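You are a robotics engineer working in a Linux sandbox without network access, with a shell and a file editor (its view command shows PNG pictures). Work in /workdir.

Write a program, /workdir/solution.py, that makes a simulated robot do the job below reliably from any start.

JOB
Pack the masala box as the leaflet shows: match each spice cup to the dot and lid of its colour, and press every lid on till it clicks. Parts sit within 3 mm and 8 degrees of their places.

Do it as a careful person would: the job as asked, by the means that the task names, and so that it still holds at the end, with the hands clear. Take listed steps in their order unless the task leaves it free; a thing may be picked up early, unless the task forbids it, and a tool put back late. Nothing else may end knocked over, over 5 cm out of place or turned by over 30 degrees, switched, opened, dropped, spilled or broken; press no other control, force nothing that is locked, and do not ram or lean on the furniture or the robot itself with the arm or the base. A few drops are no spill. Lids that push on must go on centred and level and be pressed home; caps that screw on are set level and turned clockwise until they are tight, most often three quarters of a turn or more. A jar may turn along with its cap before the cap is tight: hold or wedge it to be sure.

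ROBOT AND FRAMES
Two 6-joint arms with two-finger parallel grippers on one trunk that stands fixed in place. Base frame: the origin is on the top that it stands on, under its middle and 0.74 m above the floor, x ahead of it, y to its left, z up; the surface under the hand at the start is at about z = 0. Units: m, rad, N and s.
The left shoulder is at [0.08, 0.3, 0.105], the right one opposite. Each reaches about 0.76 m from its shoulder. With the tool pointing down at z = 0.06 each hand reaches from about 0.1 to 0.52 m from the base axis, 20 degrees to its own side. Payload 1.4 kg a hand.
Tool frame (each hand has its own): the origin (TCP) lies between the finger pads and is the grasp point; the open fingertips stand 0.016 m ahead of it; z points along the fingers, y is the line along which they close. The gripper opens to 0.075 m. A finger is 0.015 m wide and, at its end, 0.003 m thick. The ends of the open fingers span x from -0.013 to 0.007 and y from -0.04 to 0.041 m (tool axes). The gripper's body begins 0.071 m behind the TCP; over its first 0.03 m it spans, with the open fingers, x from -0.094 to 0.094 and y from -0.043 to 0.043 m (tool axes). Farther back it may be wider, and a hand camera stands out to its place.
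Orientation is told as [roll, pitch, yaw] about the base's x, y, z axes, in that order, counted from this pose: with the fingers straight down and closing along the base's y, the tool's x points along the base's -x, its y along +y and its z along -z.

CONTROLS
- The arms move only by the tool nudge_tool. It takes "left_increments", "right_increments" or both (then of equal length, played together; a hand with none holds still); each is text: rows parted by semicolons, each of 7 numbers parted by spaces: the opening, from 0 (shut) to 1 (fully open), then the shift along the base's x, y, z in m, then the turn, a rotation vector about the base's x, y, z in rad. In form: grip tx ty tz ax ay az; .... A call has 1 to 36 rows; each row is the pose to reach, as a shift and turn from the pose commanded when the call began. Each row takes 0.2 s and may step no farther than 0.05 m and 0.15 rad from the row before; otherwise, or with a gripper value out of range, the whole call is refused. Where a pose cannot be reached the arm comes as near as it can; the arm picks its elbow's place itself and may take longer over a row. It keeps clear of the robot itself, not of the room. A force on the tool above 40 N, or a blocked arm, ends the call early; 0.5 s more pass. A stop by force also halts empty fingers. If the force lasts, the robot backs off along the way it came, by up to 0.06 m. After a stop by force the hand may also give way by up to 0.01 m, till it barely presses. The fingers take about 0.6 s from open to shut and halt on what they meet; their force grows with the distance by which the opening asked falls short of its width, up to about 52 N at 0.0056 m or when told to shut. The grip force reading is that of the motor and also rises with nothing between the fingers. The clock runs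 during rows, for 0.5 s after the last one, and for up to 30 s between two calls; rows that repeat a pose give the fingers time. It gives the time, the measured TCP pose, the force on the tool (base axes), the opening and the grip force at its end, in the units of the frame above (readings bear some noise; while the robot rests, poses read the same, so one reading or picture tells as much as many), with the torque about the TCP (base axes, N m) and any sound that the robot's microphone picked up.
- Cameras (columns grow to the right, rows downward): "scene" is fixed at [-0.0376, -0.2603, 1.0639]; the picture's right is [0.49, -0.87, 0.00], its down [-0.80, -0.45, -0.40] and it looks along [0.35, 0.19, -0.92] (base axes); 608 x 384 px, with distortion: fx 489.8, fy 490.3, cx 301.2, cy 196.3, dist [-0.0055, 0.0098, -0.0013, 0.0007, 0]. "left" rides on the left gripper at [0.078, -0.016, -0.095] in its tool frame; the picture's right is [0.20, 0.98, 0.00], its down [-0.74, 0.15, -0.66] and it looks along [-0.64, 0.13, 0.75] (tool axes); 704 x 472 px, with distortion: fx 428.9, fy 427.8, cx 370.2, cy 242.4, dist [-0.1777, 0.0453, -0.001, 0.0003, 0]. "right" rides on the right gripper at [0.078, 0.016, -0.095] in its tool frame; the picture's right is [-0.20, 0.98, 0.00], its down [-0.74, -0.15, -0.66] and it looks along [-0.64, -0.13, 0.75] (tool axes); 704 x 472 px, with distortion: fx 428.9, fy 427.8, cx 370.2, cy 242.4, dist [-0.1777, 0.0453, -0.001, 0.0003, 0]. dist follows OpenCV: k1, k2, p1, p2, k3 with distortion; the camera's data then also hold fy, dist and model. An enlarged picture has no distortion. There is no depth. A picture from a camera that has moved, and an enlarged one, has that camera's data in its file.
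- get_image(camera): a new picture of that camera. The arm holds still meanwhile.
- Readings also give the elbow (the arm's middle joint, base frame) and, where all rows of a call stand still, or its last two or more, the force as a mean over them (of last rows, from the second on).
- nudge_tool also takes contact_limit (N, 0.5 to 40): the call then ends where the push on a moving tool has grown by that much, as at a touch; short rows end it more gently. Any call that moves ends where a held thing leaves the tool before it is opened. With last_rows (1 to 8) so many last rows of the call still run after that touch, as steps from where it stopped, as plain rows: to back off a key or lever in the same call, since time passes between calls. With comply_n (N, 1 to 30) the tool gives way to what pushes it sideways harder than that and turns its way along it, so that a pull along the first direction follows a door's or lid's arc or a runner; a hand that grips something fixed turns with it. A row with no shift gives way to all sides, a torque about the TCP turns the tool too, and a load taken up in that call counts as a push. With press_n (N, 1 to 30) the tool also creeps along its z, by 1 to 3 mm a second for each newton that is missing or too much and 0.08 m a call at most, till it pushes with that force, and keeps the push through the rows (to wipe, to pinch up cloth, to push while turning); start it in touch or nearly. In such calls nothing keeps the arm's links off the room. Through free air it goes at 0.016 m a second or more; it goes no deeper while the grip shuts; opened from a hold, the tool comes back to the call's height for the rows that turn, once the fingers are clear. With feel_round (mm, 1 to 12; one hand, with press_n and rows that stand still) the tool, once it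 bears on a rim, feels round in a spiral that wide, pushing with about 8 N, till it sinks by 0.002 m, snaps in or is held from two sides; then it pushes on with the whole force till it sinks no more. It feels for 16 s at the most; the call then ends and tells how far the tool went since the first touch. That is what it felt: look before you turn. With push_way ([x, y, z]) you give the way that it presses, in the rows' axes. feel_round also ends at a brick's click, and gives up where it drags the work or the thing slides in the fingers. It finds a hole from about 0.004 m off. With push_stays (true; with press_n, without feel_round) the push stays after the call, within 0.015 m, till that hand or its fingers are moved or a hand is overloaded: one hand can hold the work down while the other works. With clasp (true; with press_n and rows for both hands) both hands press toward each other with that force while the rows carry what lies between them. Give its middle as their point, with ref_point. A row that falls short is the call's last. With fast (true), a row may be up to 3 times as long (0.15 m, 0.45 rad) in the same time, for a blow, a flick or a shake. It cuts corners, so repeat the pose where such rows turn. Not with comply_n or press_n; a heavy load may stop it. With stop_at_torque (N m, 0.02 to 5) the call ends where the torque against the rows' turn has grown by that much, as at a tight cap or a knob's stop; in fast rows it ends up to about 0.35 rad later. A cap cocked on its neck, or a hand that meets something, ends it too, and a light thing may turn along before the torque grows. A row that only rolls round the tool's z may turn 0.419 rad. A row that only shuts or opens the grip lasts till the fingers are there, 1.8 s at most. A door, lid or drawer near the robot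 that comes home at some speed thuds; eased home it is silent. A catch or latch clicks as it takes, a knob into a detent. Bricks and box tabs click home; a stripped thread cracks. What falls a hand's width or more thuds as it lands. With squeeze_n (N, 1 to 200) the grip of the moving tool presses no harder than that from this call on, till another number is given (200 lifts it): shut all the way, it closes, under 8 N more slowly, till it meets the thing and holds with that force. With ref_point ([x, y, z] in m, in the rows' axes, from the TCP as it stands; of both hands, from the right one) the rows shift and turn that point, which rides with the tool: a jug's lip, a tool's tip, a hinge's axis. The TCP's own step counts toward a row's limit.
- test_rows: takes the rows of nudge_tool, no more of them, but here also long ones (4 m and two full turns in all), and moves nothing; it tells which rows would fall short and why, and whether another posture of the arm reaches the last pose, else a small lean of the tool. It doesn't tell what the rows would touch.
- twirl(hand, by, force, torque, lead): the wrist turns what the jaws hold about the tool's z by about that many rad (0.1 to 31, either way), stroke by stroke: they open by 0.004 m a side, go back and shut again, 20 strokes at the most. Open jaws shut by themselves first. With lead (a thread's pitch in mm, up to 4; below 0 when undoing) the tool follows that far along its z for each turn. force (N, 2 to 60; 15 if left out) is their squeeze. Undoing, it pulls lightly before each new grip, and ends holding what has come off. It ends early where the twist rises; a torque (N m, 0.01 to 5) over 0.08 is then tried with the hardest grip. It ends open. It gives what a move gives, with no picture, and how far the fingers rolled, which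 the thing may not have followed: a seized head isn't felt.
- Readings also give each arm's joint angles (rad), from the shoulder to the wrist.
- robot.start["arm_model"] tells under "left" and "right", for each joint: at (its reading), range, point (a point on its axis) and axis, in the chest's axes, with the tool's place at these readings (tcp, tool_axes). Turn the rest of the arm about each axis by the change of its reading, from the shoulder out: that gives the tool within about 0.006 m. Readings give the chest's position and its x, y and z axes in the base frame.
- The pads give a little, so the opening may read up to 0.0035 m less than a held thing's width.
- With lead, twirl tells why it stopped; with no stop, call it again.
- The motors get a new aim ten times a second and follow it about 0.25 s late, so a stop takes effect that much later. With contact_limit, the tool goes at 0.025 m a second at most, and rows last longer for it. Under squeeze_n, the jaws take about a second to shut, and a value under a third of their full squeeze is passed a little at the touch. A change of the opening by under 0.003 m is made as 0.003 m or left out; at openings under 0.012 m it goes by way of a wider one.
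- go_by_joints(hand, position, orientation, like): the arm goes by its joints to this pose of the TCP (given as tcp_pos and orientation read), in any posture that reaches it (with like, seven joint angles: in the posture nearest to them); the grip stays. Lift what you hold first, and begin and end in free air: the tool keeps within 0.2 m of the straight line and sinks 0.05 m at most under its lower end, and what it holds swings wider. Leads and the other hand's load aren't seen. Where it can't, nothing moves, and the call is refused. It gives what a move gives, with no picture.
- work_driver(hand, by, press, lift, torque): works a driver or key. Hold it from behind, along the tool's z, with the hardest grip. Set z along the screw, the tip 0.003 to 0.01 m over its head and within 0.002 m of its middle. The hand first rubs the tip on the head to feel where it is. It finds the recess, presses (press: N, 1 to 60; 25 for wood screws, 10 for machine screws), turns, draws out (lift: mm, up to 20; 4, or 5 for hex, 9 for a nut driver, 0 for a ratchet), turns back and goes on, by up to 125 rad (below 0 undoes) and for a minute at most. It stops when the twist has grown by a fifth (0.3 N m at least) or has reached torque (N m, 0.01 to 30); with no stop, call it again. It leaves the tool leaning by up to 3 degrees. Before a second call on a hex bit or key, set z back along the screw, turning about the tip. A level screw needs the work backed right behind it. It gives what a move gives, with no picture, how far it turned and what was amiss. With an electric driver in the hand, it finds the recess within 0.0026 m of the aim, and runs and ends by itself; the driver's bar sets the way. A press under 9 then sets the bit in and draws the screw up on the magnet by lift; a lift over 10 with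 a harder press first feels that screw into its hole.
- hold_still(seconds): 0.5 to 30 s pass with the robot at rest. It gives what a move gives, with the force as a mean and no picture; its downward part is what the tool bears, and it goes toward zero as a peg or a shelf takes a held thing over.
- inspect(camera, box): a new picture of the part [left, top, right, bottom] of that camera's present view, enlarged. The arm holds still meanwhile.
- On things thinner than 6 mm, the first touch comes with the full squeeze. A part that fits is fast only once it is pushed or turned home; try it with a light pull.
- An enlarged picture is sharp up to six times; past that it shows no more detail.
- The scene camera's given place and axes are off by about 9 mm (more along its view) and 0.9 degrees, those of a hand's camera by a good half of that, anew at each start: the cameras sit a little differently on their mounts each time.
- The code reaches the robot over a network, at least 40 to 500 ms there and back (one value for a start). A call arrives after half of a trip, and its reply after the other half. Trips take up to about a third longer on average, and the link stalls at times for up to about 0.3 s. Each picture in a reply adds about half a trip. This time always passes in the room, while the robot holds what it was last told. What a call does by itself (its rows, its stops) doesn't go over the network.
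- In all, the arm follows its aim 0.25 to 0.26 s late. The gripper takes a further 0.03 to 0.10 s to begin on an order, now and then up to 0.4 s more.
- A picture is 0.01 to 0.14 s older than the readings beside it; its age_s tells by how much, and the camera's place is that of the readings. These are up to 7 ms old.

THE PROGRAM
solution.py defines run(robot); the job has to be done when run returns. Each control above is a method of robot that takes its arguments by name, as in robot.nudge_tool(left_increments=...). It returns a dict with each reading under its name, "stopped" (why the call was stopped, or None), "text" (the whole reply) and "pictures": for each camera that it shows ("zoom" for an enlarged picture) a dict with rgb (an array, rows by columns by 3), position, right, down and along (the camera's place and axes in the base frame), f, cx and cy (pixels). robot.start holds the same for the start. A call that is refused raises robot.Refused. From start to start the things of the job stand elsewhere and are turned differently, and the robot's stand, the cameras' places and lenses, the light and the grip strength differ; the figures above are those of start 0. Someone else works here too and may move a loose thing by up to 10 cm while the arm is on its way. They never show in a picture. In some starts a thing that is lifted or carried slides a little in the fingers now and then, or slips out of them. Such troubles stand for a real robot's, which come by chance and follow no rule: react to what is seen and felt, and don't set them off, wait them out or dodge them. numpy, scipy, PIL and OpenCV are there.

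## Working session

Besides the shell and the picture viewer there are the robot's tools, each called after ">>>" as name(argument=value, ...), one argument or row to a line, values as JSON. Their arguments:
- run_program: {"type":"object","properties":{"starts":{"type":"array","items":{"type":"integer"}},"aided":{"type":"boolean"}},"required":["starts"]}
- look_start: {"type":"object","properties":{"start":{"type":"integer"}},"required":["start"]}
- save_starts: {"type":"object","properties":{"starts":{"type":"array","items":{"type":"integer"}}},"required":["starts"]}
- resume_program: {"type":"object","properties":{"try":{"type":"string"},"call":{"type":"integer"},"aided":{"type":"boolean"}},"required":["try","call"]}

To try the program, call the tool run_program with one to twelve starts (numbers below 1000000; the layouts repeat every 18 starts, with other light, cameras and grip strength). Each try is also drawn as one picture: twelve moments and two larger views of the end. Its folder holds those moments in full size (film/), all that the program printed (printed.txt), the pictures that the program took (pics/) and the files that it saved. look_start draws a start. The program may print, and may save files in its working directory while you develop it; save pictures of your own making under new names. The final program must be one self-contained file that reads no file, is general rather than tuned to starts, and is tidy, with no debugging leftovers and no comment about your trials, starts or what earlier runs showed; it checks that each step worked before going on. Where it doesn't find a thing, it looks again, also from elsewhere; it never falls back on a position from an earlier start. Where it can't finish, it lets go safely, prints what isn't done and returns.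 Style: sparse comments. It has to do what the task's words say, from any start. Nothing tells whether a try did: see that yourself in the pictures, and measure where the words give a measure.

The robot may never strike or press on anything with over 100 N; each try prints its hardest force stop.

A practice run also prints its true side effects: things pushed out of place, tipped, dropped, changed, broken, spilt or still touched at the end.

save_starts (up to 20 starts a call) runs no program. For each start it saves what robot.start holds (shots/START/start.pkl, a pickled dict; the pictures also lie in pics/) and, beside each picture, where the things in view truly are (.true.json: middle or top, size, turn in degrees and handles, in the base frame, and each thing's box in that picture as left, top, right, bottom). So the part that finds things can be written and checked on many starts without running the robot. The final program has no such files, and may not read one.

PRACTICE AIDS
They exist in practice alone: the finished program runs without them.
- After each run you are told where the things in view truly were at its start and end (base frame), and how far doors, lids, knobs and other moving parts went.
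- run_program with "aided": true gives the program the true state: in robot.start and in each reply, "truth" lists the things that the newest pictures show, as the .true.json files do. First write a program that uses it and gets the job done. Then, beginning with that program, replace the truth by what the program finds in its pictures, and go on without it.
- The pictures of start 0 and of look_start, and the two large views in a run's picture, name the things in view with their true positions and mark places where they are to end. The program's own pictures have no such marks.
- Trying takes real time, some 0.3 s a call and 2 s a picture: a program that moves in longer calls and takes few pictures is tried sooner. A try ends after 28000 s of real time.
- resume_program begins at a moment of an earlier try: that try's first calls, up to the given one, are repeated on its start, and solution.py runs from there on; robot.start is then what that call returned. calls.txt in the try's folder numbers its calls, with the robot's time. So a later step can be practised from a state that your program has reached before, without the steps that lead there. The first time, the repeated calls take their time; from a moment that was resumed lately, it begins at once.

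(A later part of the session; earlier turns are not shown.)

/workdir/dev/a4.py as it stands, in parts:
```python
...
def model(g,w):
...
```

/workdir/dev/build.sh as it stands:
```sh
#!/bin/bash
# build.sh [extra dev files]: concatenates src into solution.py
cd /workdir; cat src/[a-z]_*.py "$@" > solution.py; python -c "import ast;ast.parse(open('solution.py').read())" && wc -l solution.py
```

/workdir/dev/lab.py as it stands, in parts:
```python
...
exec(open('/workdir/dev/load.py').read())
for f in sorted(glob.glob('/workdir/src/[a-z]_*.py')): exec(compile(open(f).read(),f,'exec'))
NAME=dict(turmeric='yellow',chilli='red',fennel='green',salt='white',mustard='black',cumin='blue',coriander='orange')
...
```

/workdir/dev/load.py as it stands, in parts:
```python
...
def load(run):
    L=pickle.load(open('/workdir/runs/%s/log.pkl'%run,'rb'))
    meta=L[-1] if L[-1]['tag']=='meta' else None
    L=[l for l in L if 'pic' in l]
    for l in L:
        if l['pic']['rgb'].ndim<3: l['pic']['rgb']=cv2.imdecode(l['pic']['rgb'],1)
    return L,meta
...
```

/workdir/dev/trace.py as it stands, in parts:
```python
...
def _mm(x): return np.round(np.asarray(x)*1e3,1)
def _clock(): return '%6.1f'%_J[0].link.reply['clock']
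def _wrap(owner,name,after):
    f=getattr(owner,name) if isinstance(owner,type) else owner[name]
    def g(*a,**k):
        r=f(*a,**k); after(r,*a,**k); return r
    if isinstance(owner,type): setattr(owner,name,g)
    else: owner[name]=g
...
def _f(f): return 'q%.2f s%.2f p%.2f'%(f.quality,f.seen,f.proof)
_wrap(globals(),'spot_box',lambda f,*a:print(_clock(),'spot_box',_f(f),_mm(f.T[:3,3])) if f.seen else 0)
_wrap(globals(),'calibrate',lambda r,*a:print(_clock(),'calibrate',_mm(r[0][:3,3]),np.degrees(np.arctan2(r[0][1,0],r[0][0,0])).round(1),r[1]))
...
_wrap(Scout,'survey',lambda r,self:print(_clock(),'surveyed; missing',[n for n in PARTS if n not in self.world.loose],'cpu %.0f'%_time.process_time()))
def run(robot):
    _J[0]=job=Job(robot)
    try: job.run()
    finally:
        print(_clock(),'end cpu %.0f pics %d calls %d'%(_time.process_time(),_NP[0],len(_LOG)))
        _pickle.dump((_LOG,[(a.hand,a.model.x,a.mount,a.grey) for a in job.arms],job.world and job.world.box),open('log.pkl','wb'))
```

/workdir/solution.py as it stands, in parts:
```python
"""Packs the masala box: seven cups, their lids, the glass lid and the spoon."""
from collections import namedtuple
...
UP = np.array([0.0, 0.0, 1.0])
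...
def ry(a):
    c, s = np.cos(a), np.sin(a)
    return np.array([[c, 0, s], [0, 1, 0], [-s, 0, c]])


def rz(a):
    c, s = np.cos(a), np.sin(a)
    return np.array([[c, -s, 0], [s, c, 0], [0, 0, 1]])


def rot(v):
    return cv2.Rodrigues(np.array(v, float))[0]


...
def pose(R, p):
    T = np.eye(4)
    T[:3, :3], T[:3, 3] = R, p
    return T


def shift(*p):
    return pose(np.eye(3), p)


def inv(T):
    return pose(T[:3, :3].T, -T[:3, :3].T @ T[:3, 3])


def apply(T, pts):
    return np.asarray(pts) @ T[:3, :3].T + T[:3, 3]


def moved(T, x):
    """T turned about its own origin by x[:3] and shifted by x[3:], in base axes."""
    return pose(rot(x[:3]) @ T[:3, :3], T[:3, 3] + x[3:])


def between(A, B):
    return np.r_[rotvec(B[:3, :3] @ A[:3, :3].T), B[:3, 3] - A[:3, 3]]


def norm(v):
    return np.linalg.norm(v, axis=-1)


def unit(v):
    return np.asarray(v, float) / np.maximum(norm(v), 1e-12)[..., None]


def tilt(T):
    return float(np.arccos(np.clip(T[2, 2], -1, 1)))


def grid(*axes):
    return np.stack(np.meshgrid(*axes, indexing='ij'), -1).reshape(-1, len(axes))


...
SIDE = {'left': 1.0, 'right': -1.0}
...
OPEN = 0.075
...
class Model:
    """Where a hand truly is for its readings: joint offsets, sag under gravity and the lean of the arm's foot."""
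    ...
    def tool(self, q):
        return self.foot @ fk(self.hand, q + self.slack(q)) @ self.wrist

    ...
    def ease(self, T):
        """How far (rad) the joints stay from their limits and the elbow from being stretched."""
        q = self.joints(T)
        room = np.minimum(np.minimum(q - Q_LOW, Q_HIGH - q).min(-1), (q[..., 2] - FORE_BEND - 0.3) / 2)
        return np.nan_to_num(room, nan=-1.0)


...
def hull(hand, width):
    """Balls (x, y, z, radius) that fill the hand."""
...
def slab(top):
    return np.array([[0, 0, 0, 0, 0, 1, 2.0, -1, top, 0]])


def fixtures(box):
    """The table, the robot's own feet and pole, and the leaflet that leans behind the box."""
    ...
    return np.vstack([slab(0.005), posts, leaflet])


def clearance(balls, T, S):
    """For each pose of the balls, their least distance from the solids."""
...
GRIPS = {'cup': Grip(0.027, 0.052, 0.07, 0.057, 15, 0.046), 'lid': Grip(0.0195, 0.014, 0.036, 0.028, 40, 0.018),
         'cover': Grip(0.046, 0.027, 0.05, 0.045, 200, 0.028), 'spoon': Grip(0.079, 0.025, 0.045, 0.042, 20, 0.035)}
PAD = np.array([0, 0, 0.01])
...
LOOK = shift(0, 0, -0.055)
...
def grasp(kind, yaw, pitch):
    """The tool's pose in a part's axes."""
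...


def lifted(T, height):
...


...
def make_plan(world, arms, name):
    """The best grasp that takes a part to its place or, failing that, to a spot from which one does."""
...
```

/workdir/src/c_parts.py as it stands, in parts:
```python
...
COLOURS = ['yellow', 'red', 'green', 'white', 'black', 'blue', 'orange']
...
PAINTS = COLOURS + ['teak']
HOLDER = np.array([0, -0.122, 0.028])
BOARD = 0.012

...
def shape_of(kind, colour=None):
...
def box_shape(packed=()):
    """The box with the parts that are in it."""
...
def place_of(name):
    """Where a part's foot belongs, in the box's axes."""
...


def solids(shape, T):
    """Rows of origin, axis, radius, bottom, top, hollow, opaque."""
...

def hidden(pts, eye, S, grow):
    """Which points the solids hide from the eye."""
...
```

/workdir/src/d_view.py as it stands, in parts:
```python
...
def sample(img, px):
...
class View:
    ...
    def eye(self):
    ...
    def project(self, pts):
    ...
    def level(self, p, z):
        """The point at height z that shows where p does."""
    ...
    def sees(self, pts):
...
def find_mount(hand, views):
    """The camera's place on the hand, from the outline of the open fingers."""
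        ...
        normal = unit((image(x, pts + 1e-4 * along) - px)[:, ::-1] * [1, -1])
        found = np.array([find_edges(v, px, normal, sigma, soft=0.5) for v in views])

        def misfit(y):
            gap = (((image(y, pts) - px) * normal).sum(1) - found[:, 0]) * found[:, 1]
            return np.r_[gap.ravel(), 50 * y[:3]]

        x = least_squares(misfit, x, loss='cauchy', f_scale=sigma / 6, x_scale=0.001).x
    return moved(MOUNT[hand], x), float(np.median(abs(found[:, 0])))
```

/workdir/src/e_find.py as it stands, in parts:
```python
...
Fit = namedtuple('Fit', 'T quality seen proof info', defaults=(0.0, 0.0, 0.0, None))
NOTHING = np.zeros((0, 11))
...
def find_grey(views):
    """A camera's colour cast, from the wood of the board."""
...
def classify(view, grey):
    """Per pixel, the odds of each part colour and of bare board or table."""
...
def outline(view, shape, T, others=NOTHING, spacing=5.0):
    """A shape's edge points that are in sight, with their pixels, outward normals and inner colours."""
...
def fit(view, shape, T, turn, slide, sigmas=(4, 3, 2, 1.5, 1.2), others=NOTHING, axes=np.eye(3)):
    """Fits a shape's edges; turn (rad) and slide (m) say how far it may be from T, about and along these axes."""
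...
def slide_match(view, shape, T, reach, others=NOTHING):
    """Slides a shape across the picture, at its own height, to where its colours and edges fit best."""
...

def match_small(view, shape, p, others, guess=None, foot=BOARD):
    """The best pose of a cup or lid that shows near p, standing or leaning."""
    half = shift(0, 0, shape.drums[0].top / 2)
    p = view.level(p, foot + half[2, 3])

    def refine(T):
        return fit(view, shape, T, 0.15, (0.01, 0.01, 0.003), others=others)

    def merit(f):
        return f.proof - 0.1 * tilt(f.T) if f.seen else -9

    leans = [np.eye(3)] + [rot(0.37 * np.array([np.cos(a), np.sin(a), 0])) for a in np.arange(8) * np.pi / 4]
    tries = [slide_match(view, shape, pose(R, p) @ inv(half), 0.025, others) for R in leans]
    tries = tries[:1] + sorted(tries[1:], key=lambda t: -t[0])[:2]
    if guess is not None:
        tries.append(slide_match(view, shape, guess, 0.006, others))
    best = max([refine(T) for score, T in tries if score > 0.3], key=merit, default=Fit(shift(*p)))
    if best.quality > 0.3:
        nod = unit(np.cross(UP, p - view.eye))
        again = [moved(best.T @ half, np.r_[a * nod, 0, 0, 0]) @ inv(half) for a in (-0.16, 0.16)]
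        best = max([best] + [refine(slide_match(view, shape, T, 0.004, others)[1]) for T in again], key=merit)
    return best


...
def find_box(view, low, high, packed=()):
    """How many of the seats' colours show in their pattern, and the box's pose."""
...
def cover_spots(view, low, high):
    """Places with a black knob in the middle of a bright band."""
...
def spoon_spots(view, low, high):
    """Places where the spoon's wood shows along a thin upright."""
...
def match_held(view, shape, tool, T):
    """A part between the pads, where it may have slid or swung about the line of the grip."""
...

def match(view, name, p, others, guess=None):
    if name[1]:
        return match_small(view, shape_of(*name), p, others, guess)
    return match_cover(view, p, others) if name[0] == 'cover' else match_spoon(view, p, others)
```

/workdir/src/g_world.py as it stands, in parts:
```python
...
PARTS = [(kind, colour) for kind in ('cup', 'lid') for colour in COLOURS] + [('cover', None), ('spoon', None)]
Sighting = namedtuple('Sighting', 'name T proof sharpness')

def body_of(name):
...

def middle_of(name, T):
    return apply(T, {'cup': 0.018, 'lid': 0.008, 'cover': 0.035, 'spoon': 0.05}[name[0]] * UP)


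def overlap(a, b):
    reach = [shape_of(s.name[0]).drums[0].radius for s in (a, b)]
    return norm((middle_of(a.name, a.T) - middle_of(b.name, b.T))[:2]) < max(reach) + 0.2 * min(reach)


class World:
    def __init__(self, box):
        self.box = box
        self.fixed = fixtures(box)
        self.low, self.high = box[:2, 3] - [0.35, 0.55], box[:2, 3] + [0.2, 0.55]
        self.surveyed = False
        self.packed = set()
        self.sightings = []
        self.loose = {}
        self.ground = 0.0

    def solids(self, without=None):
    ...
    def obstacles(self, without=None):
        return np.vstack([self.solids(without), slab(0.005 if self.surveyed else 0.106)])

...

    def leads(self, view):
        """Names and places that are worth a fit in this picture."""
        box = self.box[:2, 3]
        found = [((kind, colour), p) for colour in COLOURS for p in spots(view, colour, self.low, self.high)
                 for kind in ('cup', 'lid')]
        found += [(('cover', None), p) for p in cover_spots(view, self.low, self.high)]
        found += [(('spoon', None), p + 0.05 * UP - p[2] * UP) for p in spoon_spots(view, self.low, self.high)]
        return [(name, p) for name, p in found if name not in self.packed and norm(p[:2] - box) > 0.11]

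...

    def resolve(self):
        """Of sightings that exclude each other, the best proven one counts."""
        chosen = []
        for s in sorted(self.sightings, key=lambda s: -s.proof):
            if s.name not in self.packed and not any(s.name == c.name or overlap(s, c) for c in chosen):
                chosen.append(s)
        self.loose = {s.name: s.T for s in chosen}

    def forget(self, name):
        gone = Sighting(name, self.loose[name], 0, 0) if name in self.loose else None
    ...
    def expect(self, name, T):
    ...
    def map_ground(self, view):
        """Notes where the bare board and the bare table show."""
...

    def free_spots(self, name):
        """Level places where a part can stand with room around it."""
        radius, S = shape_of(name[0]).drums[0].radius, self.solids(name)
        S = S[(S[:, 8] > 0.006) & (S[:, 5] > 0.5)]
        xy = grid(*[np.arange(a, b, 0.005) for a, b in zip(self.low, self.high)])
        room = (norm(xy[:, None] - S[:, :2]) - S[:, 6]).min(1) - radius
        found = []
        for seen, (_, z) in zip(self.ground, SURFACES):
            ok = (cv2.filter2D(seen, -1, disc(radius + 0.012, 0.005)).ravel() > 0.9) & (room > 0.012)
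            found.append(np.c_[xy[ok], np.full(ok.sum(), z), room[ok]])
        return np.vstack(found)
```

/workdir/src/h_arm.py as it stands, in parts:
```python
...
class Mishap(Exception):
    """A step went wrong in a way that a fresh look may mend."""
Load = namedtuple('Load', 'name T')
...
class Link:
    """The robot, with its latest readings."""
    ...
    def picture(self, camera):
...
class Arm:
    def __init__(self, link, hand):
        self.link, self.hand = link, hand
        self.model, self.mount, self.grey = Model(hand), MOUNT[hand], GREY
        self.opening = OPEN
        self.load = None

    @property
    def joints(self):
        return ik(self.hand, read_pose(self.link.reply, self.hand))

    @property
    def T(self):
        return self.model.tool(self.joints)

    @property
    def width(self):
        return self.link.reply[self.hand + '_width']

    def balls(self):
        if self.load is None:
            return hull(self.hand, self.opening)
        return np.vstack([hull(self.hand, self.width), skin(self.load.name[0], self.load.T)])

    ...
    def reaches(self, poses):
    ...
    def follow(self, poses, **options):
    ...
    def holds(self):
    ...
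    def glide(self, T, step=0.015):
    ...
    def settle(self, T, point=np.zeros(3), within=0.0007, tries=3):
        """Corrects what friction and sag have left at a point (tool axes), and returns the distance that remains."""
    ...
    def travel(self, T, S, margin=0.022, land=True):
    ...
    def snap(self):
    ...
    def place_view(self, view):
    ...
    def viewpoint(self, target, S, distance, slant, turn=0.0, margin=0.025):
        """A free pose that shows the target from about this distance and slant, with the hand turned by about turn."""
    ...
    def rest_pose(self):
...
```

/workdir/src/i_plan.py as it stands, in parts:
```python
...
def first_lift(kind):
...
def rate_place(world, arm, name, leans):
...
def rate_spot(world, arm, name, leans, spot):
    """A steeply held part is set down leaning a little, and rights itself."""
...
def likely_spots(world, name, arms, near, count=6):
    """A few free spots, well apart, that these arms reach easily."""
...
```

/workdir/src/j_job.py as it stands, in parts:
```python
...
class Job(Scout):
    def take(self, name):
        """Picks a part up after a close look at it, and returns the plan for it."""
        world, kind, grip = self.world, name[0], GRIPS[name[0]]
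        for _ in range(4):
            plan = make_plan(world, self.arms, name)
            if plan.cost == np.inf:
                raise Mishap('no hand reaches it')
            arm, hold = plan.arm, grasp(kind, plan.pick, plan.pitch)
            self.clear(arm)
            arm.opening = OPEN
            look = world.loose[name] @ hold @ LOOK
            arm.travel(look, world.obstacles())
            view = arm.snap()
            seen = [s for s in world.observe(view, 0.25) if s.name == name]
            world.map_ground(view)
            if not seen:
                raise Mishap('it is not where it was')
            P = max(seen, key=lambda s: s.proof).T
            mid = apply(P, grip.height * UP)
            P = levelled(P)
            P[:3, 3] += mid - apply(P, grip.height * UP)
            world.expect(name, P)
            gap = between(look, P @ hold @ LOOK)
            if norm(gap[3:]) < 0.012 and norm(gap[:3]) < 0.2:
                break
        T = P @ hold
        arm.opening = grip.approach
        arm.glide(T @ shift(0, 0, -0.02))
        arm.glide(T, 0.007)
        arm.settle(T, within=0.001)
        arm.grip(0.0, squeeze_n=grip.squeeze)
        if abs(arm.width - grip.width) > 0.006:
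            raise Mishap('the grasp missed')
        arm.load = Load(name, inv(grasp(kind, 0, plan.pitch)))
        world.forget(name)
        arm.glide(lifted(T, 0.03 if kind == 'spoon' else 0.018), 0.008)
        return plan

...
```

```bash
cd /workdir && python - <<'E'
def sub(f,a,b,cnt=1):
    s=open('/workdir/src/'+f).read(); assert a in s,(f,a); open('/workdir/src/'+f,'w').write(s.replace(a,b))
sub('e_find.py',"guess=None, foot=BOARD):","guess=None):")
sub('e_find.py',"    p = view.level(p, foot + half[2, 3])\n","")
sub('h_arm.py','''    def balls(self):''','''    @property
    def lean(self):
        axis = self.load.T[:3, 2]
        return np.array([np.arctan2(-axis[0], -axis[2]), np.arcsin(axis[1])])

    def held(self):
        return solids(shape_of(*self.load.name), self.T @ self.load.T) if self.load else NOTHING

    def balls(self):''')
s=open('src/g_world.py').read()
a=s.index("def middle_of"); b=s.index("def overlap")
s=s[:a]+'''def middle_of(name, T):
    return apply(T, MIDDLE[name[0]] * UP)


'''+s[b:]
s=s.replace("Sighting = namedtuple","MIDDLE = {'cup': 0.018, 'lid': 0.0046, 'cover': 0.035, 'spoon': 0.05}\nSighting = namedtuple")
a=s.index("    def leads("); b=s.index("    def resolve")
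s=s[:a]+'''    def leads(self, view, wanted):
        """Names and places that are worth a fit in this picture; the wanted part may also lie in or on the box."""
        area = (self.low, self.high)
        found = [((kind, c), p) for c in COLOURS for p in spots(view, c, *area) for kind in ('cup', 'lid')]
        found += [(('cover', None), p) for p in cover_spots(view, *area)]
        found += [(('spoon', None), np.r_[p[:2], BOARD + MIDDLE['spoon']]) for p in spoon_spots(view, *area)]
        for name, p in found:
            for foot in (0, 0.008, 0.04) if name == wanted else (0,):
                q = view.level(p, BOARD + foot + MIDDLE[name[0]])
                if name not in self.packed and (norm(q[:2] - self.box[:2, 3]) < 0.11) == (foot > 0):
                    yield name, q

    def observe(self, view, reach, wanted=None):
        """Fits the loose parts within reach of a camera and updates the sightings; returns the wanted part's fit."""
        def in_range(p):
            return norm(p - view.eye) < reach and view.sees(p[None])[0] and not hidden(p[None], view.eye, self.fixed, 0)

        old = [s for s in self.sightings if in_range(middle_of(s.name, s.T))]
        tasks = [(s.name, middle_of(s.name, s.T), s) for s in old]
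        for name, p in self.leads(view, wanted):
            if in_range(p) and not any(name == other and norm(p - q) < 0.02 for other, q, _ in tasks):
                tasks.append((name, p, None))
        self.sightings = [s for s in self.sightings if not any(s is o for o in old)]
        S, fits = self.solids(), []
        for name, p, before in tasks:
            others = S[norm(S[:, :2] - p[:2]) > (0.07 if name[0] == 'cover' else 0.035)]
            f = match(view, name, p, others, before and before.T)
            new = Sighting(name, f.T, f.proof, f.proof / norm(p - view.eye) ** 2)
            good = f.quality > (0.3 if name[0] == 'spoon' else 0.42) and f.seen > 0.35
            fits += [f] * (good and name == wanted)
            if before and good and overlap(new, before):
                faded = before._replace(sharpness=0.7 * before.sharpness)
                sharper = max(new, faded, key=lambda s: s.sharpness)
                self.sightings.append(sharper._replace(proof=0.7 * before.proof + new.proof))
                continue
            if good:
                self.sightings.append(new)
            if before and outline(view, body_of(name), before.T, others).seen < 0.7:
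                self.sightings.append(before)
        self.resolve()
        self.map_ground(view)
        fits = [f for f in fits if wanted in self.loose and norm((f.T - self.loose[wanted])[:3, 3]) < 0.02]
        return max(fits, key=lambda f: f.proof, default=None)

'''+s[b:]
s=s.replace('''        self.loose = {s.name: s.T for s in chosen}
''','''        self.loose = {s.name: s.T for s in chosen}
        self.last_seen.update({name: T[:3, 3] for name, T in self.loose.items()})
''').replace("        self.loose = {}\n","        self.loose, self.last_seen = {}, {}\n")
s=s.replace('''    def free_spots(''','''    def still_free(self, view, spot, radius, others):
        """Whether a spot looks bare; if not, it is struck off the map."""
        pts = spot[:3, 3] + radius * np.array([p for p in grid(*[np.linspace(-1, 1, 13)] * 2, [0]) if norm(p) <= 1])
        pts = pts[view.sees(pts) & ~hidden(pts, view.eye, np.vstack([self.solids(), others]), 0.004)]
        if len(pts) < 10 or sample(view.odds[len(PAINTS):].max(0), view.project(pts)).mean() > 0.6:
            return True
        self.ground[:, (norm(self.cells - spot[:2, 3]) < radius).reshape(self.ground.shape[1:])] = 0
        return False

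    def free_spots(''')
s=s.replace("        xy = grid(*[np.arange(a, b, 0.005) for a, b in zip(self.low, self.high)])\n        room = (norm(xy[:, None]","        room = (norm(self.cells[:, None]").replace("np.c_[xy[ok]","np.c_[self.cells[ok]")
s=s.replace("        self.ground = 0.0\n","        self.cells = grid(*[np.arange(a, b, 0.005) for a, b in zip(self.low, self.high)])\n        self.ground = 0.0\n")
open('src/g_world.py','w').write(s)
E
cat > src/j_scout.py <<'E'
# ---------------------------------------------------------------- getting to know the table

Shot = namedtuple('Shot', 'arm joints tool fit')
SURVEY = [(-0.17, -0.32), (0.02, -0.3), (-0.17, -0.08), (-0.17, 0.12), (0.02, 0.15), (0.02, 0.35), (-0.17, 0.35)]
ANYWHERE = np.array([[0.15, -0.5], [0.65, 0.5]])


def on_board(T):
    return pose(rz(np.arctan2(T[1, 0], T[0, 0])), [*T[:2, 3], BOARD])


def spot_box(view, low, high, packed=(), others=NOTHING):
    """The box's fit, searched for over an area."""
    score, T = find_box(view, low, high, packed)
    if score < 2:
        return Fit(T)
    if norm(T[:3, 3] - view.eye) > 0.6:
        return fit(view, box_shape(packed), T, 0.02, (0.01, 0.01, 0.003), (3, 2, 1.5, 1.2), others)
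    return fit(view, box_shape(packed), T, 0.1, 0.02, (8, 6, 4, 3, 2, 1.5, 1.2), others)


def calibrate(arms, shots, box):
    """Fits the arms' models and the box's pose to all pictures of the box; returns that pose and the misfit."""
    noise = np.diag(np.repeat([0.001, 0.0004], 3) ** 2)
    weights = [np.linalg.inv(np.linalg.cholesky(np.linalg.inv(s.fit.info + np.eye(6)) + noise)) for s in shots]

    def unpack(x):
        models = {arm: Model(arm.hand, Model.MEAN + Model.SPREAD * y) for arm, y in zip(arms, x[3:].reshape(2, -1))}
        return moved(box, 0.01 * np.r_[0, 0, x[:3], 0]), models

    def misfit(x):
        T, models = unpack(x)
        gaps = [w @ between(s.fit.T, s.tool @ inv(models[s.arm].tool(s.joints)) @ T) for s, w in zip(shots, weights)]
        return np.r_[np.ravel(gaps), x[3:]]

    result = least_squares(misfit, np.zeros(3 + 2 * len(Model.MEAN)), loss='soft_l1', f_scale=2)
    box, models = unpack(result.x)
    for arm in arms:
        arm.model = models[arm]
    return box, abs(result.fun).max()


class Scout:
    def __init__(self, robot):
        self.link = Link(robot)
        self.arms = [Arm(self.link, hand) for hand in SIDE]
        self.out = set(self.arms)
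        self.world = None

    def obstacles(self):
        return self.world.obstacles() if self.world else slab(TALLEST)

    def nearer(self, p):
        return self.arms[int(p[1] < 0)]

    def clear(self, keep=None):
        """Takes the hands, all but one, to their resting places."""
        for arm in self.arms:
            if arm in self.out and arm is not keep:
                arm.travel(arm.rest_pose(), self.obstacles())
        self.out = {keep}

    def look_at(self, arm, target, distance, slant, turn=0.0):
        T = arm.viewpoint(np.asarray(target), self.obstacles(), distance, slant, turn)
        if T is None:
            return None
        self.clear(arm)
        arm.opening = OPEN
        arm.travel(T, self.obstacles())
        return arm.snap()

    def box_pictures(self):
        if self.world is None:
            yield View(self.link.robot.start['pictures']['scene'])
        self.clear()
        yield View(self.link.picture('scene'))
        for y in (-0.1, 0.1, 0.3, -0.3):
            yield self.look_at(self.nearer([0.4, y]), [0.4, y, BOARD], 0.33, 0.6)

    def search_box(self, packed=()):
        for view in filter(None, self.box_pictures()):
            classify(view, find_grey([view]))
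            found = spot_box(view, *ANYWHERE, packed)
            if found.quality > 0.45 and found.seen > 0.6:
                return on_board(found.T)
        raise Mishap('the box is not to be seen')

    def survey(self):
        """Calibrates both hands on the box and takes stock of the parts."""
        self.world = world = World(self.search_box())
        shots, views = [], []
        for arm in sorted(self.arms, key=lambda arm: SIDE[arm.hand] * world.box[1, 3]):
            mine = [self.look_at(arm, world.box[:3, 3], 0.23, 0.6, turn) for turn in (-1.2, 0, 1.2)]
            self.learn(arm, list(filter(None, mine)), shots)
            targets = sorted((world.box[:3, 3] + [dx, dy, 0] for dx, dy in SURVEY), key=lambda p: abs(p[1]))
            mine += [self.look_at(arm, p, 0.33, 0.45) for p in targets if self.nearer(p) is arm]
            shots = self.learn(arm, list(filter(None, mine)), shots)
            views += [(arm, view) for view in mine if view]
        world.fixed = fixtures(world.box)
        for arm, view in views:
            world.observe(arm.place_view(view), 0.5)
        world.surveyed = True

    def learn(self, arm, views, shots):
        """Calibrates a hand's camera and arm from its pictures, and returns the shots with its own added."""
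        arm.mount, arm.grey = find_mount(arm.hand, views), find_grey(views)
        centre = self.world.box[:2, 3]
        fits = [spot_box(arm.place_view(view), centre - 0.08, centre + 0.08) for view in views]
        mine = [Shot(arm, view.joints, view.T @ inv(arm.mount), f) for view, f in zip(views, fits)
                if f.quality > 0.5 and f.seen > 0.5]
        self.world.box, misfit = calibrate(self.arms, shots + mine, self.world.box)
        if len(mine) < 2 or misfit > 6:
            raise Mishap('the pictures of the box do not agree')
        return shots + mine

    def see_box(self, view, others=NOTHING):
        """The box's pose as this picture shows it, or None."""
        world, shape = self.world, box_shape(self.world.packed)
        others = np.vstack([others, *(solids(body_of(name), T) for name, T in world.loose.items())])

        def refine(T):
            return fit(view, shape, T, (0.004, 0.004, 0.012), (0.003, 0.003, 0.0015), others=others)

        found = refine(world.box)
        if found.quality < 0.5:
            wide = spot_box(view, world.box[:2, 3] - 0.13, world.box[:2, 3] + 0.13, world.packed, others)
            starts = [on_board(wide.T), slide_match(view, shape, world.box, 0.02, others)[1]]
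            found = max([found] + [refine(T) for T in starts], key=lambda f: f.proof)
        if found.quality < 0.38 or found.proof < 0.3:
            return None
        world.box = on_board(found.T)
        return found.T

    def find_box_again(self):
        for turn in (0, 0.8, -0.8):
            centre = self.world.box[:3, 3]
            view = self.look_at(self.nearer(centre), centre + 0.02 * UP, 0.26, 0.5, turn)
            if view and self.see_box(view) is not None:
                return view
            if turn > 0:
                self.world.box = self.search_box(self.world.packed)
        raise Mishap('the box is not to be seen')

    def find(self, name):
        """Looks for a part whose place isn't known: where it was last, then all over, from changing sides."""
        world = self.world
        last = [world.last_seen[name]] if name in world.last_seen else []
        everywhere = [world.box[:3, 3] + [dx, dy, 0] for dx, dy in [(0, 0)] + SURVEY]
        everywhere.sort(key=lambda p: norm(p - last[0]) if last else p[1])
        for targets, turn in ((last, 0), (last, 0.8), (last, -0.8), (everywhere, 0.5), (everywhere, -0.5)):
            for p in targets:
                if name in world.loose:
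                    return True
                view = self.look_at(self.nearer(p), p, 0.28, 0.45, turn)
                if view:
                    world.observe(view, 0.5, name)
        return name in world.loose


E
rm src/j_job.py; cat > src/k_job.py <<'E'
# ---------------------------------------------------------------- the job

def levelled(T, height):
    """A pose without a lean too slight to be told, kept in place at this height."""
    lean = rot(unit(np.cross(UP, T[:3, 2])) * tilt(T))
    R = T[:3, :3] if tilt(T) > 0.06 else lean.T @ T[:3, :3]
    return pose(R, apply(T, height * UP) - height * R[:, 2])


def title(name):
    return 'the ' + ('%s %s' % name[::-1] if name[1] else 'glass lid' if name[0] == 'cover' else name[0])


class Job(Scout):
    def __init__(self, robot):
        super().__init__(robot)
        self.tried, self.shunned = [], []

    def sight(self, name):
        """Brings a hand before a part and looks at it; returns the plan and the pose in which to grasp."""
        world, kind, grip = self.world, name[0], GRIPS[name[0]]
        for _ in range(4):
            plan = make_plan(world, self.arms, name, self.shunned)
            if plan.cost == np.inf:
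                raise Mishap('no hand reaches it')
            arm, hold = plan.arm, grasp(kind, plan.yaw, plan.lean)
            planned = world.loose[name] @ hold
            self.tried = [(arm.hand, planned)]
            self.clear(arm)
            arm.opening = OPEN
            arm.travel(planned @ LOOK, world.obstacles())
            found = world.observe(arm.snap(), 0.25, name)
            if found is None:
                raise Mishap('it is not where it was')
            world.expect(name, levelled(found.T, grip.height))
            T = world.loose[name] @ hold
            gap, room = between(planned, T), clearance(hull(arm.hand, grip.approach), T, world.obstacles(name))
            if norm(gap[3:]) < 0.012 and norm(gap[:3]) < 0.2 and room > 0.001 and arm.model.ease(T) > 0.01:
                return plan, T
        raise Mishap('its place stays uncertain')

    def take(self, name):
        plan, T = self.sight(name)
        arm, kind, grip = plan.arm, name[0], GRIPS[name[0]]
        before, after = T @ shift(0, 0, -0.02), lifted(T, first_lift(kind))
        if not arm.reaches([before, T, after]):
            raise Mishap('the robot is in its own way')
        arm.opening = grip.approach
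        arm.glide(before)
        arm.glide(T, 0.007)
        if arm.settle(T, within=0.001) > 0.003:
            raise Mishap('the hand does not get there')
        arm.grip(0.0, squeeze_n=grip.squeeze)
        if abs(arm.width - grip.width) > 0.005:
            raise Mishap('the grasp missed')
        arm.load = Load(name, inv(grasp(kind, 0, plan.lean)))
        self.world.forget(name)
        arm.glide(after, 0.008)
        self.see_load(arm, arm.snap())
        return plan

    def see_load(self, arm, view):
        found = match_held(view, shape_of(*arm.load.name), arm.T, arm.T @ arm.load.T)
        if found.quality > 0.3:
            arm.load = arm.load._replace(T=inv(arm.T) @ found.T)
        return found

    def line_up(self, arm, spot=None):
        """Hovers the load over its place, or over a spot, and returns the tool's pose that sets it there."""
        world, name = self.world, arm.load.name
        hover = GRIPS[name[0]].hover if spot is None else 0.02
        goal, yaw, close = world.goal(name) if spot is None else spot, 0.0, False

        def aim():
            excess = arm.lean[0] - np.clip(arm.lean[0], *STANDING)
            return goal @ pose(rz(yaw) @ ry(excess), 0) @ inv(arm.load.T)

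        for _ in range(6):
            if close:
                arm.glide(lifted(aim(), hover), 0.01)
            else:
                (cost,), (yaw,) = (rate_place(world, arm, name, arm.lean[None]) if spot is None else
                                   rate_spot(world, arm, name, arm.lean[None], spot))
                if cost == np.inf:
                    raise Mishap('it cannot be set there as it is held')
                arm.travel(lifted(aim(), hover), world.obstacles(), land=False)
            before, view = aim(), arm.snap()
            self.see_load(arm, view)
            if spot is None:
                box = self.see_box(view, arm.held())
                if box is None:
                    raise Mishap('the box is not where it was')
                goal = box @ shift(*place_of(name))
            elif not close and not world.still_free(view, spot, shape_of(*name).drums[0].radius, arm.held()):
                raise Mishap('the spot is taken')
            jump = between(before, aim())
            if close and norm(jump[3:]) < 0.003 and norm(jump[:3]) < 0.05:
                return aim()
            close = norm(jump[3:]) < 0.02 and norm(jump[:3]) < 0.1
        raise Mishap('it does not stay lined up')

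    def let_go(self, arm):
        grip, arm.load = GRIPS[arm.load.name[0]], None
        arm.grip(grip.release)
        arm.glide(lifted(arm.T, 0.022), 0.008)

    def set_down(self, arm, spot):
        name = arm.load.name
        arm.glide(lifted(self.line_up(arm, spot), -0.0005), 0.005)
        self.world.expect(name, spot)
        self.let_go(arm)

    def seat(self, arm):
        world, name = self.world, arm.load.name
        for _ in range(3):
            T = self.line_up(arm)
            clicks, entry = self.link.clicks, lifted(T, GRIPS[name[0]].entry)
            arm.glide(entry, 0.008)
            if arm.settle(entry, arm.load.T[:3, 3], tries=4) > 0.002:
                raise Mishap('the hand does not get there')
            if name[0] in ('cup', 'spoon'):
                arm.glide(lifted(T, -0.0005), 0.004)
                break
            arm.follow([arm.T] * 12, press_n=28, push_way=[0, 0, -1])
            if self.link.clicks > clicks:
                break
            arm.glide(lifted(T, GRIPS[name[0]].hover), 0.008)
        else:
            raise Mishap('it does not click')
        self.let_go(arm)
        world.expect(name, world.goal(name))
        self.verify(arm, name)

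    def verify(self, arm, name):
        world = self.world
        arm.opening = OPEN
        arm.glide(arm.T @ shift(0, 0, -0.035))
        view = arm.snap()
        box = self.see_box(view)
        if box is None:
            raise Mishap('the box is not where it was')
        goal, shape = box @ shift(*place_of(name)), shape_of(*name)
        found = fit(view, shape, goal, (0.1, 0.1, 0.02), 0.005, (6, 4, 3, 2, 1.5, 1.2), world.solids(name))
        self.checked = (found, goal)
        off = apply(found.T, shape.drums[0].top * UP) - apply(goal, shape.drums[0].top * UP)
        if found.quality < 0.3 or norm(off) > 0.003 or tilt(inv(goal) @ found.T) > 0.1:
            raise Mishap('it does not sit right')
        world.packed.add(name)
        world.forget(name)

    def recover(self):
        """Frees the hands: what is still held is set down, and an empty hand backs off."""
        for arm in self.out - {None}:
            if arm.load and not arm.holds():
                self.world.last_seen[arm.load.name] = np.r_[arm.T[:2, 3], BOARD]
                arm.load = None
            if arm.load is None and arm.opening == 0:
                arm.grip(min(OPEN, arm.width + 0.008))
            ups = [lifted(arm.T, h) for h in (0.04, 0.03, 0.02, 0.01)]
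            if arm.T[2, 3] < 0.1:
                arm.glide(next((T for T in ups if arm.model.ease(T) > 0.02), arm.T @ LOOK), 0.008)
            if arm.load:
                self.see_load(arm, arm.snap())
                name = arm.load.name
                spots = list(likely_spots(self.world, name, [arm], arm.T[:3, 3], 10))
                self.set_down(arm, min(spots, key=lambda s: rate_spot(self.world, arm, name, arm.lean[None], s)[0][0]))

    def pack(self, name):
        """Brings one part to its place, over a free spot if need be; returns what stands in the way, if anything."""
        self.shunned, trouble = [], None
        for _ in range(8):
            try:
                if trouble:
                    self.recover()
                    self.find_box_again()
                if not self.find(name):
                    return 'it is nowhere to be seen'
                plan, trouble = self.take(name), None
                if plan.spot is not None:
                    self.set_down(plan.arm, plan.spot)
                    continue
                self.seat(plan.arm)
                return None
            except Mishap as mishap:
                self.shunned += self.tried
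                self.tried, trouble = [], self.note(name, mishap)
        return trouble or 'no hand brings it to its place'

    def note(self, name, mishap):
        return str(mishap)

    def run(self):
        self.survey()
        for name in PARTS:
            trouble = self.pack(name)
            if trouble:
                print('Stopped at %s: %s.' % (title(name), trouble))
                break
        self.clear()


def run(robot):
    Job(robot).run()
E
sed -i 's/^BOARD = 0.012/BOARD, TALLEST = 0.012, 0.106/' src/c_parts.py
sed -i 's/else 0.106)/else TALLEST)/' src/g_world.py
sed -i 's/    return moved(MOUNT\[hand\], x), float(np.median(abs(found\[:, 0\])))/    return moved(MOUNT[hand], x)/' src/d_view.py
python - <<'E'
s=open('/workdir/dev/trace.py').read()
a=s.index("_wrap(globals(),'spot_box'"); b=s.index("def run(robot)")
s=s[:a]+'''_wrap(globals(),'calibrate',lambda r,*a:print(_clock(),'calibrate',len(a[1]),_mm(r[0][:3,3]),np.degrees(np.arctan2(r[0][1,0],r[0][0,0])).round(1),'%.1f'%r[1]))
_wrap(globals(),'make_plan',lambda p,w,arms,n,sh:print(_clock(),'PLAN',n,_mm(w.loose[n][:3,3]),'t%.0f'%np.degrees(tilt(w.loose[n])),'%.1f'%p.cost,p.arm.hand,np.degrees([*p.lean,p.yaw]).round(),None if p.spot is None else _mm(p.spot[:3,3])))
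_F=[None]
def _keep(f,*a,**k): _F[0]=f
_wrap(globals(),'fit',_keep)
def _load(f,self,arm,view):
    T=inv(arm.T)@f.T; g=apply(T,GRIPS[arm.load.name[0]].height*UP)-PAD
    print(_clock(),'#%d'%len(_LOG),'load',arm.load.name[0],_f(f),'pt',_mm(g),'lean',np.degrees(arm.lean),'w',_mm(arm.width))
_wrap(Job,'see_load',_load)
_sb=Scout.see_box
def _see_box(self,view,others=NOTHING):
    old=self.world.box; r=_sb(self,view,others); print(_clock(),'box',_f(_F[0]),None if r is None else _mm(between(old,r))); return r
Scout.see_box=_see_box
_vf=Job.verify
def _verify(self,arm,name):
    self.checked=None
    try: _vf(self,arm,name)
    finally:
        if self.checked:
            f,g=self.checked; top=shape_of(*name).drums[0].top*UP
            print(_clock(),'#%d'%len(_LOG),'VERIFY',name,_f(f),_mm(apply(f.T,top)-apply(g,top)),'tilt %.1f'%np.degrees(tilt(inv(g)@f.T)))
Job.verify=_verify
_wrap(World,'observe',lambda f,self,v,reach,w=None:w and print(_clock(),'#%d'%len(_LOG),'observe',w,f and (_f(f),_mm(f.T[:3,3]).tolist(),round(np.degrees(tilt(f.T))))))
_wrap(Job,'note',lambda r,self,n,m:print(_clock(),'#%d'%len(_LOG),'MISHAP',n,r))
def _settle(r,self,T,point=np.zeros(3),within=0.0007,tries=3):
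    print(_clock(),'#%d'%len(_LOG),'  settled',_mm(apply(self.T,point)-apply(T,point)),_mm(between(T,self.T)[:3]))
_wrap(Arm,'settle',_settle)
_wrap(Scout,'survey',lambda r,self:print(_clock(),'surveyed; missing',[n for n in PARTS if n not in self.world.loose],'cpu %.0f'%_time.process_time()))
import sys as _sys
_out=open('trace.txt','w'); _print=print
def print(*a):
    _print(*a,file=_out,flush=True)
    if any(k in str(x) for x in a for k in ('MISHAP','Stopped','Not done','end cpu')): _print(*a)
'''+s[b:]
s=s.replace("print(_clock(),'end cpu %.0f pics %d calls %d'%(_time.process_time(),_NP[0],len(_LOG)))","print(_clock(),'end cpu %.0f pics %d calls %d packed %d'%(_time.process_time(),_NP[0],len(_LOG),len(job.world.packed) if job.world else -1))")
open('/workdir/dev/trace.py','w').write(s)
E
dev/build.sh dev/trace.py; python -m pyflakes solution.py 2>&1 | head
```

```text
1553 solution.py
python3.13: No module named pyflakes
```

>>> run_program(
  starts=[8,15,2,3],
)

```text
start 8: the program crashed; ended at 57 s after 31 calls; force stops 0; side effects: none; picture: runs/011_start8/film.png
truly, at the start (base frame, m): turmeric cup middle [0.495, 0.4, 0.03], turned -90.0 degrees; chilli cup middle [0.4, 0.58, 0.03], turned -90.0 degrees; fennel cup middle [0.495, 0.49, 0.03], turned -90.0 degrees; salt cup middle [0.4, 0.4, 0.03], turned -90.0 degrees; mustard cup middle [0.495, 0.58, 0.03], turned -90.0 degrees; cumin cup middle [0.203, 0.509, 0.025], turned 76.0 degrees; coriander cup middle [0.407, 0.51, 0.03], turned 5.0 degrees; spice spoon middle [0.271, -0.13, 0.059], turned -90.0 degrees; spice cup lid middle [0.249, 0.291, 0.025], turned 49.0 degrees; spice cup lid middle [0.313, 0.478, 0.025], turned -172.0 degrees; spice cup lid middle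 [0.265, 0.05, 0.025], turned -90.0 degrees; spice cup lid middle [0.228, -0.029, 0.025], turned 1.0 degrees; spice cup lid middle [0.273, 0.151, 0.025], turned 83.0 degrees; spice cup lid middle [0.313, 0.588, 0.025], turned -98.0 degrees; spice cup lid middle [0.207, 0.398, 0.021], turned 80.0 degrees; masala box lid middle [0.448, -0.119, 0.042], turned 6.0 degrees
truly, at the end (base frame, m): turmeric cup middle [0.495, 0.4, 0.03], turned -90.0 degrees; chilli cup middle [0.4, 0.58, 0.03], turned -90.0 degrees; fennel cup middle [0.495, 0.49, 0.03], turned -90.0 degrees; salt cup middle [0.4, 0.4, 0.03], turned -90.0 degrees; mustard cup middle [0.495, 0.58, 0.03], turned -90.0 degrees; cumin cup middle [0.203, 0.509, 0.025], turned 76.0 degrees; coriander cup middle [0.407, 0.51, 0.03], turned 5.0 degrees; spice spoon middle [0.271, -0.13, 0.059], turned -90.0 degrees; spice cup lid middle [0.249, 0.291, 0.025], turned 49.0 degrees; spice cup lid middle [0.313, 0.478, 0.025], turned -172.0 degrees; spice cup lid middle [0.265, 0.05, 0.025], turned -90.0 degrees; spice cup lid middle [0.228, -0.029, 0.025], turned 1.0 degrees; spice cup lid middle [0.273, 0.151, 0.025], turned 83.0 degrees; spice cup lid middle [0.313, 0.588, 0.025], turned -98.0 degrees; spice cup lid middle [0.207, 0.398, 0.021], turned 80.0 degrees; masala box lid middle [0.448, -0.119, 0.042], turned 6.0 degrees
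  56.6 end cpu 11 pics 13 calls 31 packed 0
Traceback (most recent call last):
  File "solution.py", line 1550, in run
    try: job.run()
         ~~~~~~~^^
  File "solution.py", line 1479, in run
    self.survey()
    ~~~~~~~~~~~^^
  File "solution.py", line 1501, in g
    r=f(*a,**k); after(r,*a,**k); return r
  File "solution.py", line 1228, in survey
    world.observe(arm.place_view(view), 0.5)
    ~~~~~~~~~~~~~^^^^^^^^^^^^^^^^^^^^^^^^^^^
  File "solution.py", line 1501, in g
    r=f(*a,**k); after(r,*a,**k); return r
  File "solution.py", line 837, in observe
    fits += [f] * (good and name == wanted)
            ~~~~^~~~~~~~~~~~~~~~~~~~~~~~~~~
TypeError: can't multiply sequence by non-int of type 'numpy.bool'

start 15: the program crashed; ended at 47 s after 30 calls; force stops 0; side effects: none; picture: runs/011_start15/film.png
truly, at the start (base frame, m): chilli cup middle [0.332, 0.015, 0.03], turned -93.0 degrees; fennel cup middle [0.475, 0.156, 0.03], turned 154.0 degrees; mustard cup middle [0.21, 0.123, 0.027], turned 5.0 degrees; cumin cup middle [0.257, -0.003, 0.03], turned -80.0 degrees; coriander cup middle [0.4, 0.09, 0.03], turned -90.0 degrees; spice spoon middle [0.271, -0.53, 0.059], turned -90.0 degrees; spice cup lid middle [0.265, -0.17, 0.025], turned -90.0 degrees; spice cup lid middle [0.309, 0.111, 0.025], turned 131.0 degrees; spice cup lid middle [0.367, -0.357, 0.025], turned -73.0 degrees; spice cup lid middle [0.227, -0.464, 0.025], turned -29.0 degrees; spice cup lid middle [0.265, -0.26, 0.025], turned -90.0 degrees; spice cup lid middle [0.244, 0.238, 0.022], turned -158.0 degrees; spice cup lid middle [0.25, -0.09, 0.025], turned 111.0 degrees; masala box lid middle [0.432, -0.538, 0.042], turned -5.0 degrees; masala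 box middle [0.43, -0.184, 0.032], turned -90.0 degrees; spice parts board middle [0.38, -0.17, 0.017], turned -90.0 degrees
truly, at the end (base frame, m): turmeric cup middle [0.482, 0.011, 0.03], turned 138.0 degrees; chilli cup middle [0.332, 0.015, 0.03], turned -93.0 degrees; fennel cup middle [0.475, 0.156, 0.03], turned 154.0 degrees; salt cup middle [0.4, 0.0, 0.03], turned -90.0 degrees; mustard cup middle [0.21, 0.123, 0.027], turned 5.0 degrees; cumin cup middle [0.257, -0.003, 0.03], turned -80.0 degrees; coriander cup middle [0.4, 0.09, 0.03], turned -90.0 degrees; spice spoon middle [0.271, -0.53, 0.059], turned -90.0 degrees; spice cup lid middle [0.265, -0.17, 0.025], turned -90.0 degrees; spice cup lid middle [0.309, 0.111, 0.025], turned 131.0 degrees; spice cup lid middle [0.367, -0.357, 0.025], turned -73.0 degrees; spice cup lid middle [0.227, -0.464, 0.025], turned -29.0 degrees; spice cup lid middle [0.265, -0.26, 0.025], turned -90.0 degrees; spice cup lid middle [0.244, 0.238, 0.022], turned -158.0 degrees; spice cup lid middle [0.25, -0.09, 0.025], turned 111.0 degrees; masala box lid middle [0.432, -0.538, 0.042], turned -5.0 degrees
  46.8 end cpu 8 pics 13 calls 30 packed 0
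Traceback (most recent call last):
  File "solution.py", line 1550, in run
    try: job.run()
         ~~~~~~~^^
  File "solution.py", line 1479, in run
    self.survey()
    ~~~~~~~~~~~^^
  File "solution.py", line 1501, in g
    r=f(*a,**k); after(r,*a,**k); return r
  File "solution.py", line 1228, in survey
    world.observe(arm.place_view(view), 0.5)
    ~~~~~~~~~~~~~^^^^^^^^^^^^^^^^^^^^^^^^^^^
  File "solution.py", line 1501, in g
    r=f(*a,**k); after(r,*a,**k); return r
  File "solution.py", line 837, in observe
    fits += [f] * (good and name == wanted)
            ~~~~^~~~~~~~~~~~~~~~~~~~~~~~~~~
TypeError: can't multiply sequence by non-int of type 'numpy.bool'

start 2: the program crashed; ended at 43 s after 24 calls; force stops 0; side effects: none; picture: runs/011_start2/film.png
truly, at the start (base frame, m): turmeric cup middle [0.45, 0.129, 0.03], turned 11.0 degrees; chilli cup middle [0.341, 0.393, 0.026], turned -153.0 degrees; fennel cup middle [0.433, 0.219, 0.03], turned 79.0 degrees; salt cup middle [0.363, 0.138, 0.03], turned 89.0 degrees; mustard cup middle [0.472, 0.302, 0.03], turned -134.0 degrees; cumin cup middle [0.16, 0.241, 0.027], turned 4.0 degrees; coriander cup middle [0.252, 0.258, 0.03], turned 169.0 degrees; spice spoon middle [0.221, -0.38, 0.059], turned -90.0 degrees; spice cup lid middle [0.186, -0.013, 0.025], turned -11.0 degrees; spice cup lid middle [0.172, 0.161, 0.025], turned 176.0 degrees; spice cup lid middle [0.157, -0.21, 0.021], turned -143.0 degrees; spice cup lid middle [0.19, -0.312, 0.025], turned -2.0 degrees; spice cup lid middle [0.215, -0.11, 0.025], turned -90.0 degrees; spice cup lid middle [0.187, 0.366, 0.024], turned -42.0 degrees; spice cup lid middle [0.215, 0.068, 0.025], turned -90.0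 degrees; masala box lid middle [0.378, -0.3, 0.042], turned -90.0 degrees
truly, at the end (base frame, m): turmeric cup middle [0.45, 0.129, 0.03], turned 11.0 degrees; chilli cup middle [0.341, 0.393, 0.026], turned -153.0 degrees; fennel cup middle [0.433, 0.219, 0.03], turned 79.0 degrees; salt cup middle [0.363, 0.138, 0.03], turned 89.0 degrees; mustard cup middle [0.472, 0.302, 0.03], turned -134.0 degrees; cumin cup middle [0.16, 0.241, 0.027], turned 4.0 degrees; coriander cup middle [0.252, 0.258, 0.03], turned 169.0 degrees; spice spoon middle [0.221, -0.38, 0.059], turned -90.0 degrees; spice cup lid middle [0.186, -0.013, 0.025], turned -11.0 degrees; spice cup lid middle [0.172, 0.161, 0.025], turned 176.0 degrees; spice cup lid middle [0.157, -0.21, 0.021], turned -143.0 degrees; spice cup lid middle [0.19, -0.312, 0.025], turned -2.0 degrees; spice cup lid middle [0.215, -0.11, 0.025], turned -90.0 degrees; spice cup lid middle [0.187, 0.366, 0.024], turned -42.0 degrees; spice cup lid middle [0.215, 0.068, 0.025], turned -90.0 degrees; masala box lid middle [0.378, -0.3, 0.042], turned -90.0 degrees
  42.2 end cpu 8 pics 11 calls 24 packed 0
Traceback (most recent call last):
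  File "solution.py", line 1550, in run
    try: job.run()
         ~~~~~~~^^
  File "solution.py", line 1479, in run
    self.survey()
    ~~~~~~~~~~~^^
  File "solution.py", line 1501, in g
    r=f(*a,**k); after(r,*a,**k); return r
  File "solution.py", line 1228, in survey
    world.observe(arm.place_view(view), 0.5)
    ~~~~~~~~~~~~~^^^^^^^^^^^^^^^^^^^^^^^^^^^
  File "solution.py", line 1501, in g
    r=f(*a,**k); after(r,*a,**k); return r
  File "solution.py", line 837, in observe
    fits += [f] * (good and name == wanted)
            ~~~~^~~~~~~~~~~~~~~~~~~~~~~~~~~
TypeError: can't multiply sequence by non-int of type 'numpy.bool'

start 3: the program crashed; ended at 38 s after 26 calls; force stops 0; side effects: none; picture: runs/011_start3/film.png
truly, at the start (base frame, m): turmeric cup middle [0.495, 0.15, 0.03], turned -90.0 degrees; chilli cup middle [0.204, 0.387, 0.025], turned 92.0 degrees; fennel cup middle [0.549, 0.316, 0.027], turned -167.0 degrees; salt cup middle [0.4, 0.15, 0.03], turned -90.0 degrees; mustard cup middle [0.285, 0.379, 0.03], turned -77.0 degrees; cumin cup middle [0.408, 0.375, 0.03], turned -87.0 degrees; coriander cup middle [0.4, 0.24, 0.03], turned -90.0 degrees; spice spoon middle [0.271, -0.38, 0.059], turned -90.0 degrees; spice cup lid middle [0.265, -0.02, 0.025], turned -90.0 degrees; spice cup lid middle [0.206, 0.181, 0.021], turned 60.0 degrees; spice cup lid middle [0.244, -0.258, 0.025], turned 78.0 degrees; spice cup lid middle [0.21, -0.39, 0.022], turned -18.0 degrees; spice cup lid middle [0.374, -0.208, 0.025], turned -79.0 degrees; spice cup lid middle [0.305, 0.236, 0.025], turned -95.0 degrees; spice cup lid middle [0.207, 0.089, 0.021], turned -10.0 degrees; masala box lid middle [0.409,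 -0.399, 0.042], turned 94.0 degrees
truly, at the end (base frame, m): turmeric cup middle [0.495, 0.15, 0.03], turned -90.0 degrees; chilli cup middle [0.204, 0.387, 0.025], turned 92.0 degrees; fennel cup middle [0.549, 0.316, 0.027], turned -167.0 degrees; salt cup middle [0.4, 0.15, 0.03], turned -90.0 degrees; mustard cup middle [0.285, 0.379, 0.03], turned -77.0 degrees; cumin cup middle [0.408, 0.375, 0.03], turned -87.0 degrees; coriander cup middle [0.4, 0.24, 0.03], turned -90.0 degrees; spice spoon middle [0.271, -0.38, 0.059], turned -90.0 degrees; spice cup lid middle [0.265, -0.02, 0.025], turned -90.0 degrees; spice cup lid middle [0.206, 0.181, 0.021], turned 60.0 degrees; spice cup lid middle [0.244, -0.258, 0.025], turned 78.0 degrees; spice cup lid middle [0.21, -0.39, 0.022], turned -18.0 degrees; spice cup lid middle [0.374, -0.208, 0.025], turned -79.0 degrees; spice cup lid middle [0.305, 0.236, 0.025], turned -95.0 degrees; spice cup lid middle [0.207, 0.089, 0.021], turned -10.0 degrees; masala box lid middle [0.409, -0.399, 0.042], turned 94.0 degrees
  38.1 end cpu 10 pics 12 calls 26 packed 0
Traceback (most recent call last):
  File "solution.py", line 1550, in run
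    try: job.run()
         ~~~~~~~^^
  File "solution.py", line 1479, in run
    self.survey()
    ~~~~~~~~~~~^^
  File "solution.py", line 1501, in g
    r=f(*a,**k); after(r,*a,**k); return r
  File "solution.py", line 1228, in survey
    world.observe(arm.place_view(view), 0.5)
    ~~~~~~~~~~~~~^^^^^^^^^^^^^^^^^^^^^^^^^^^
  File "solution.py", line 1501, in g
    r=f(*a,**k); after(r,*a,**k); return r
  File "solution.py", line 837, in observe
    fits += [f] * (good and name == wanted)
            ~~~~^~~~~~~~~~~~~~~~~~~~~~~~~~~
TypeError: can't multiply sequence by non-int of type 'numpy.bool'
```

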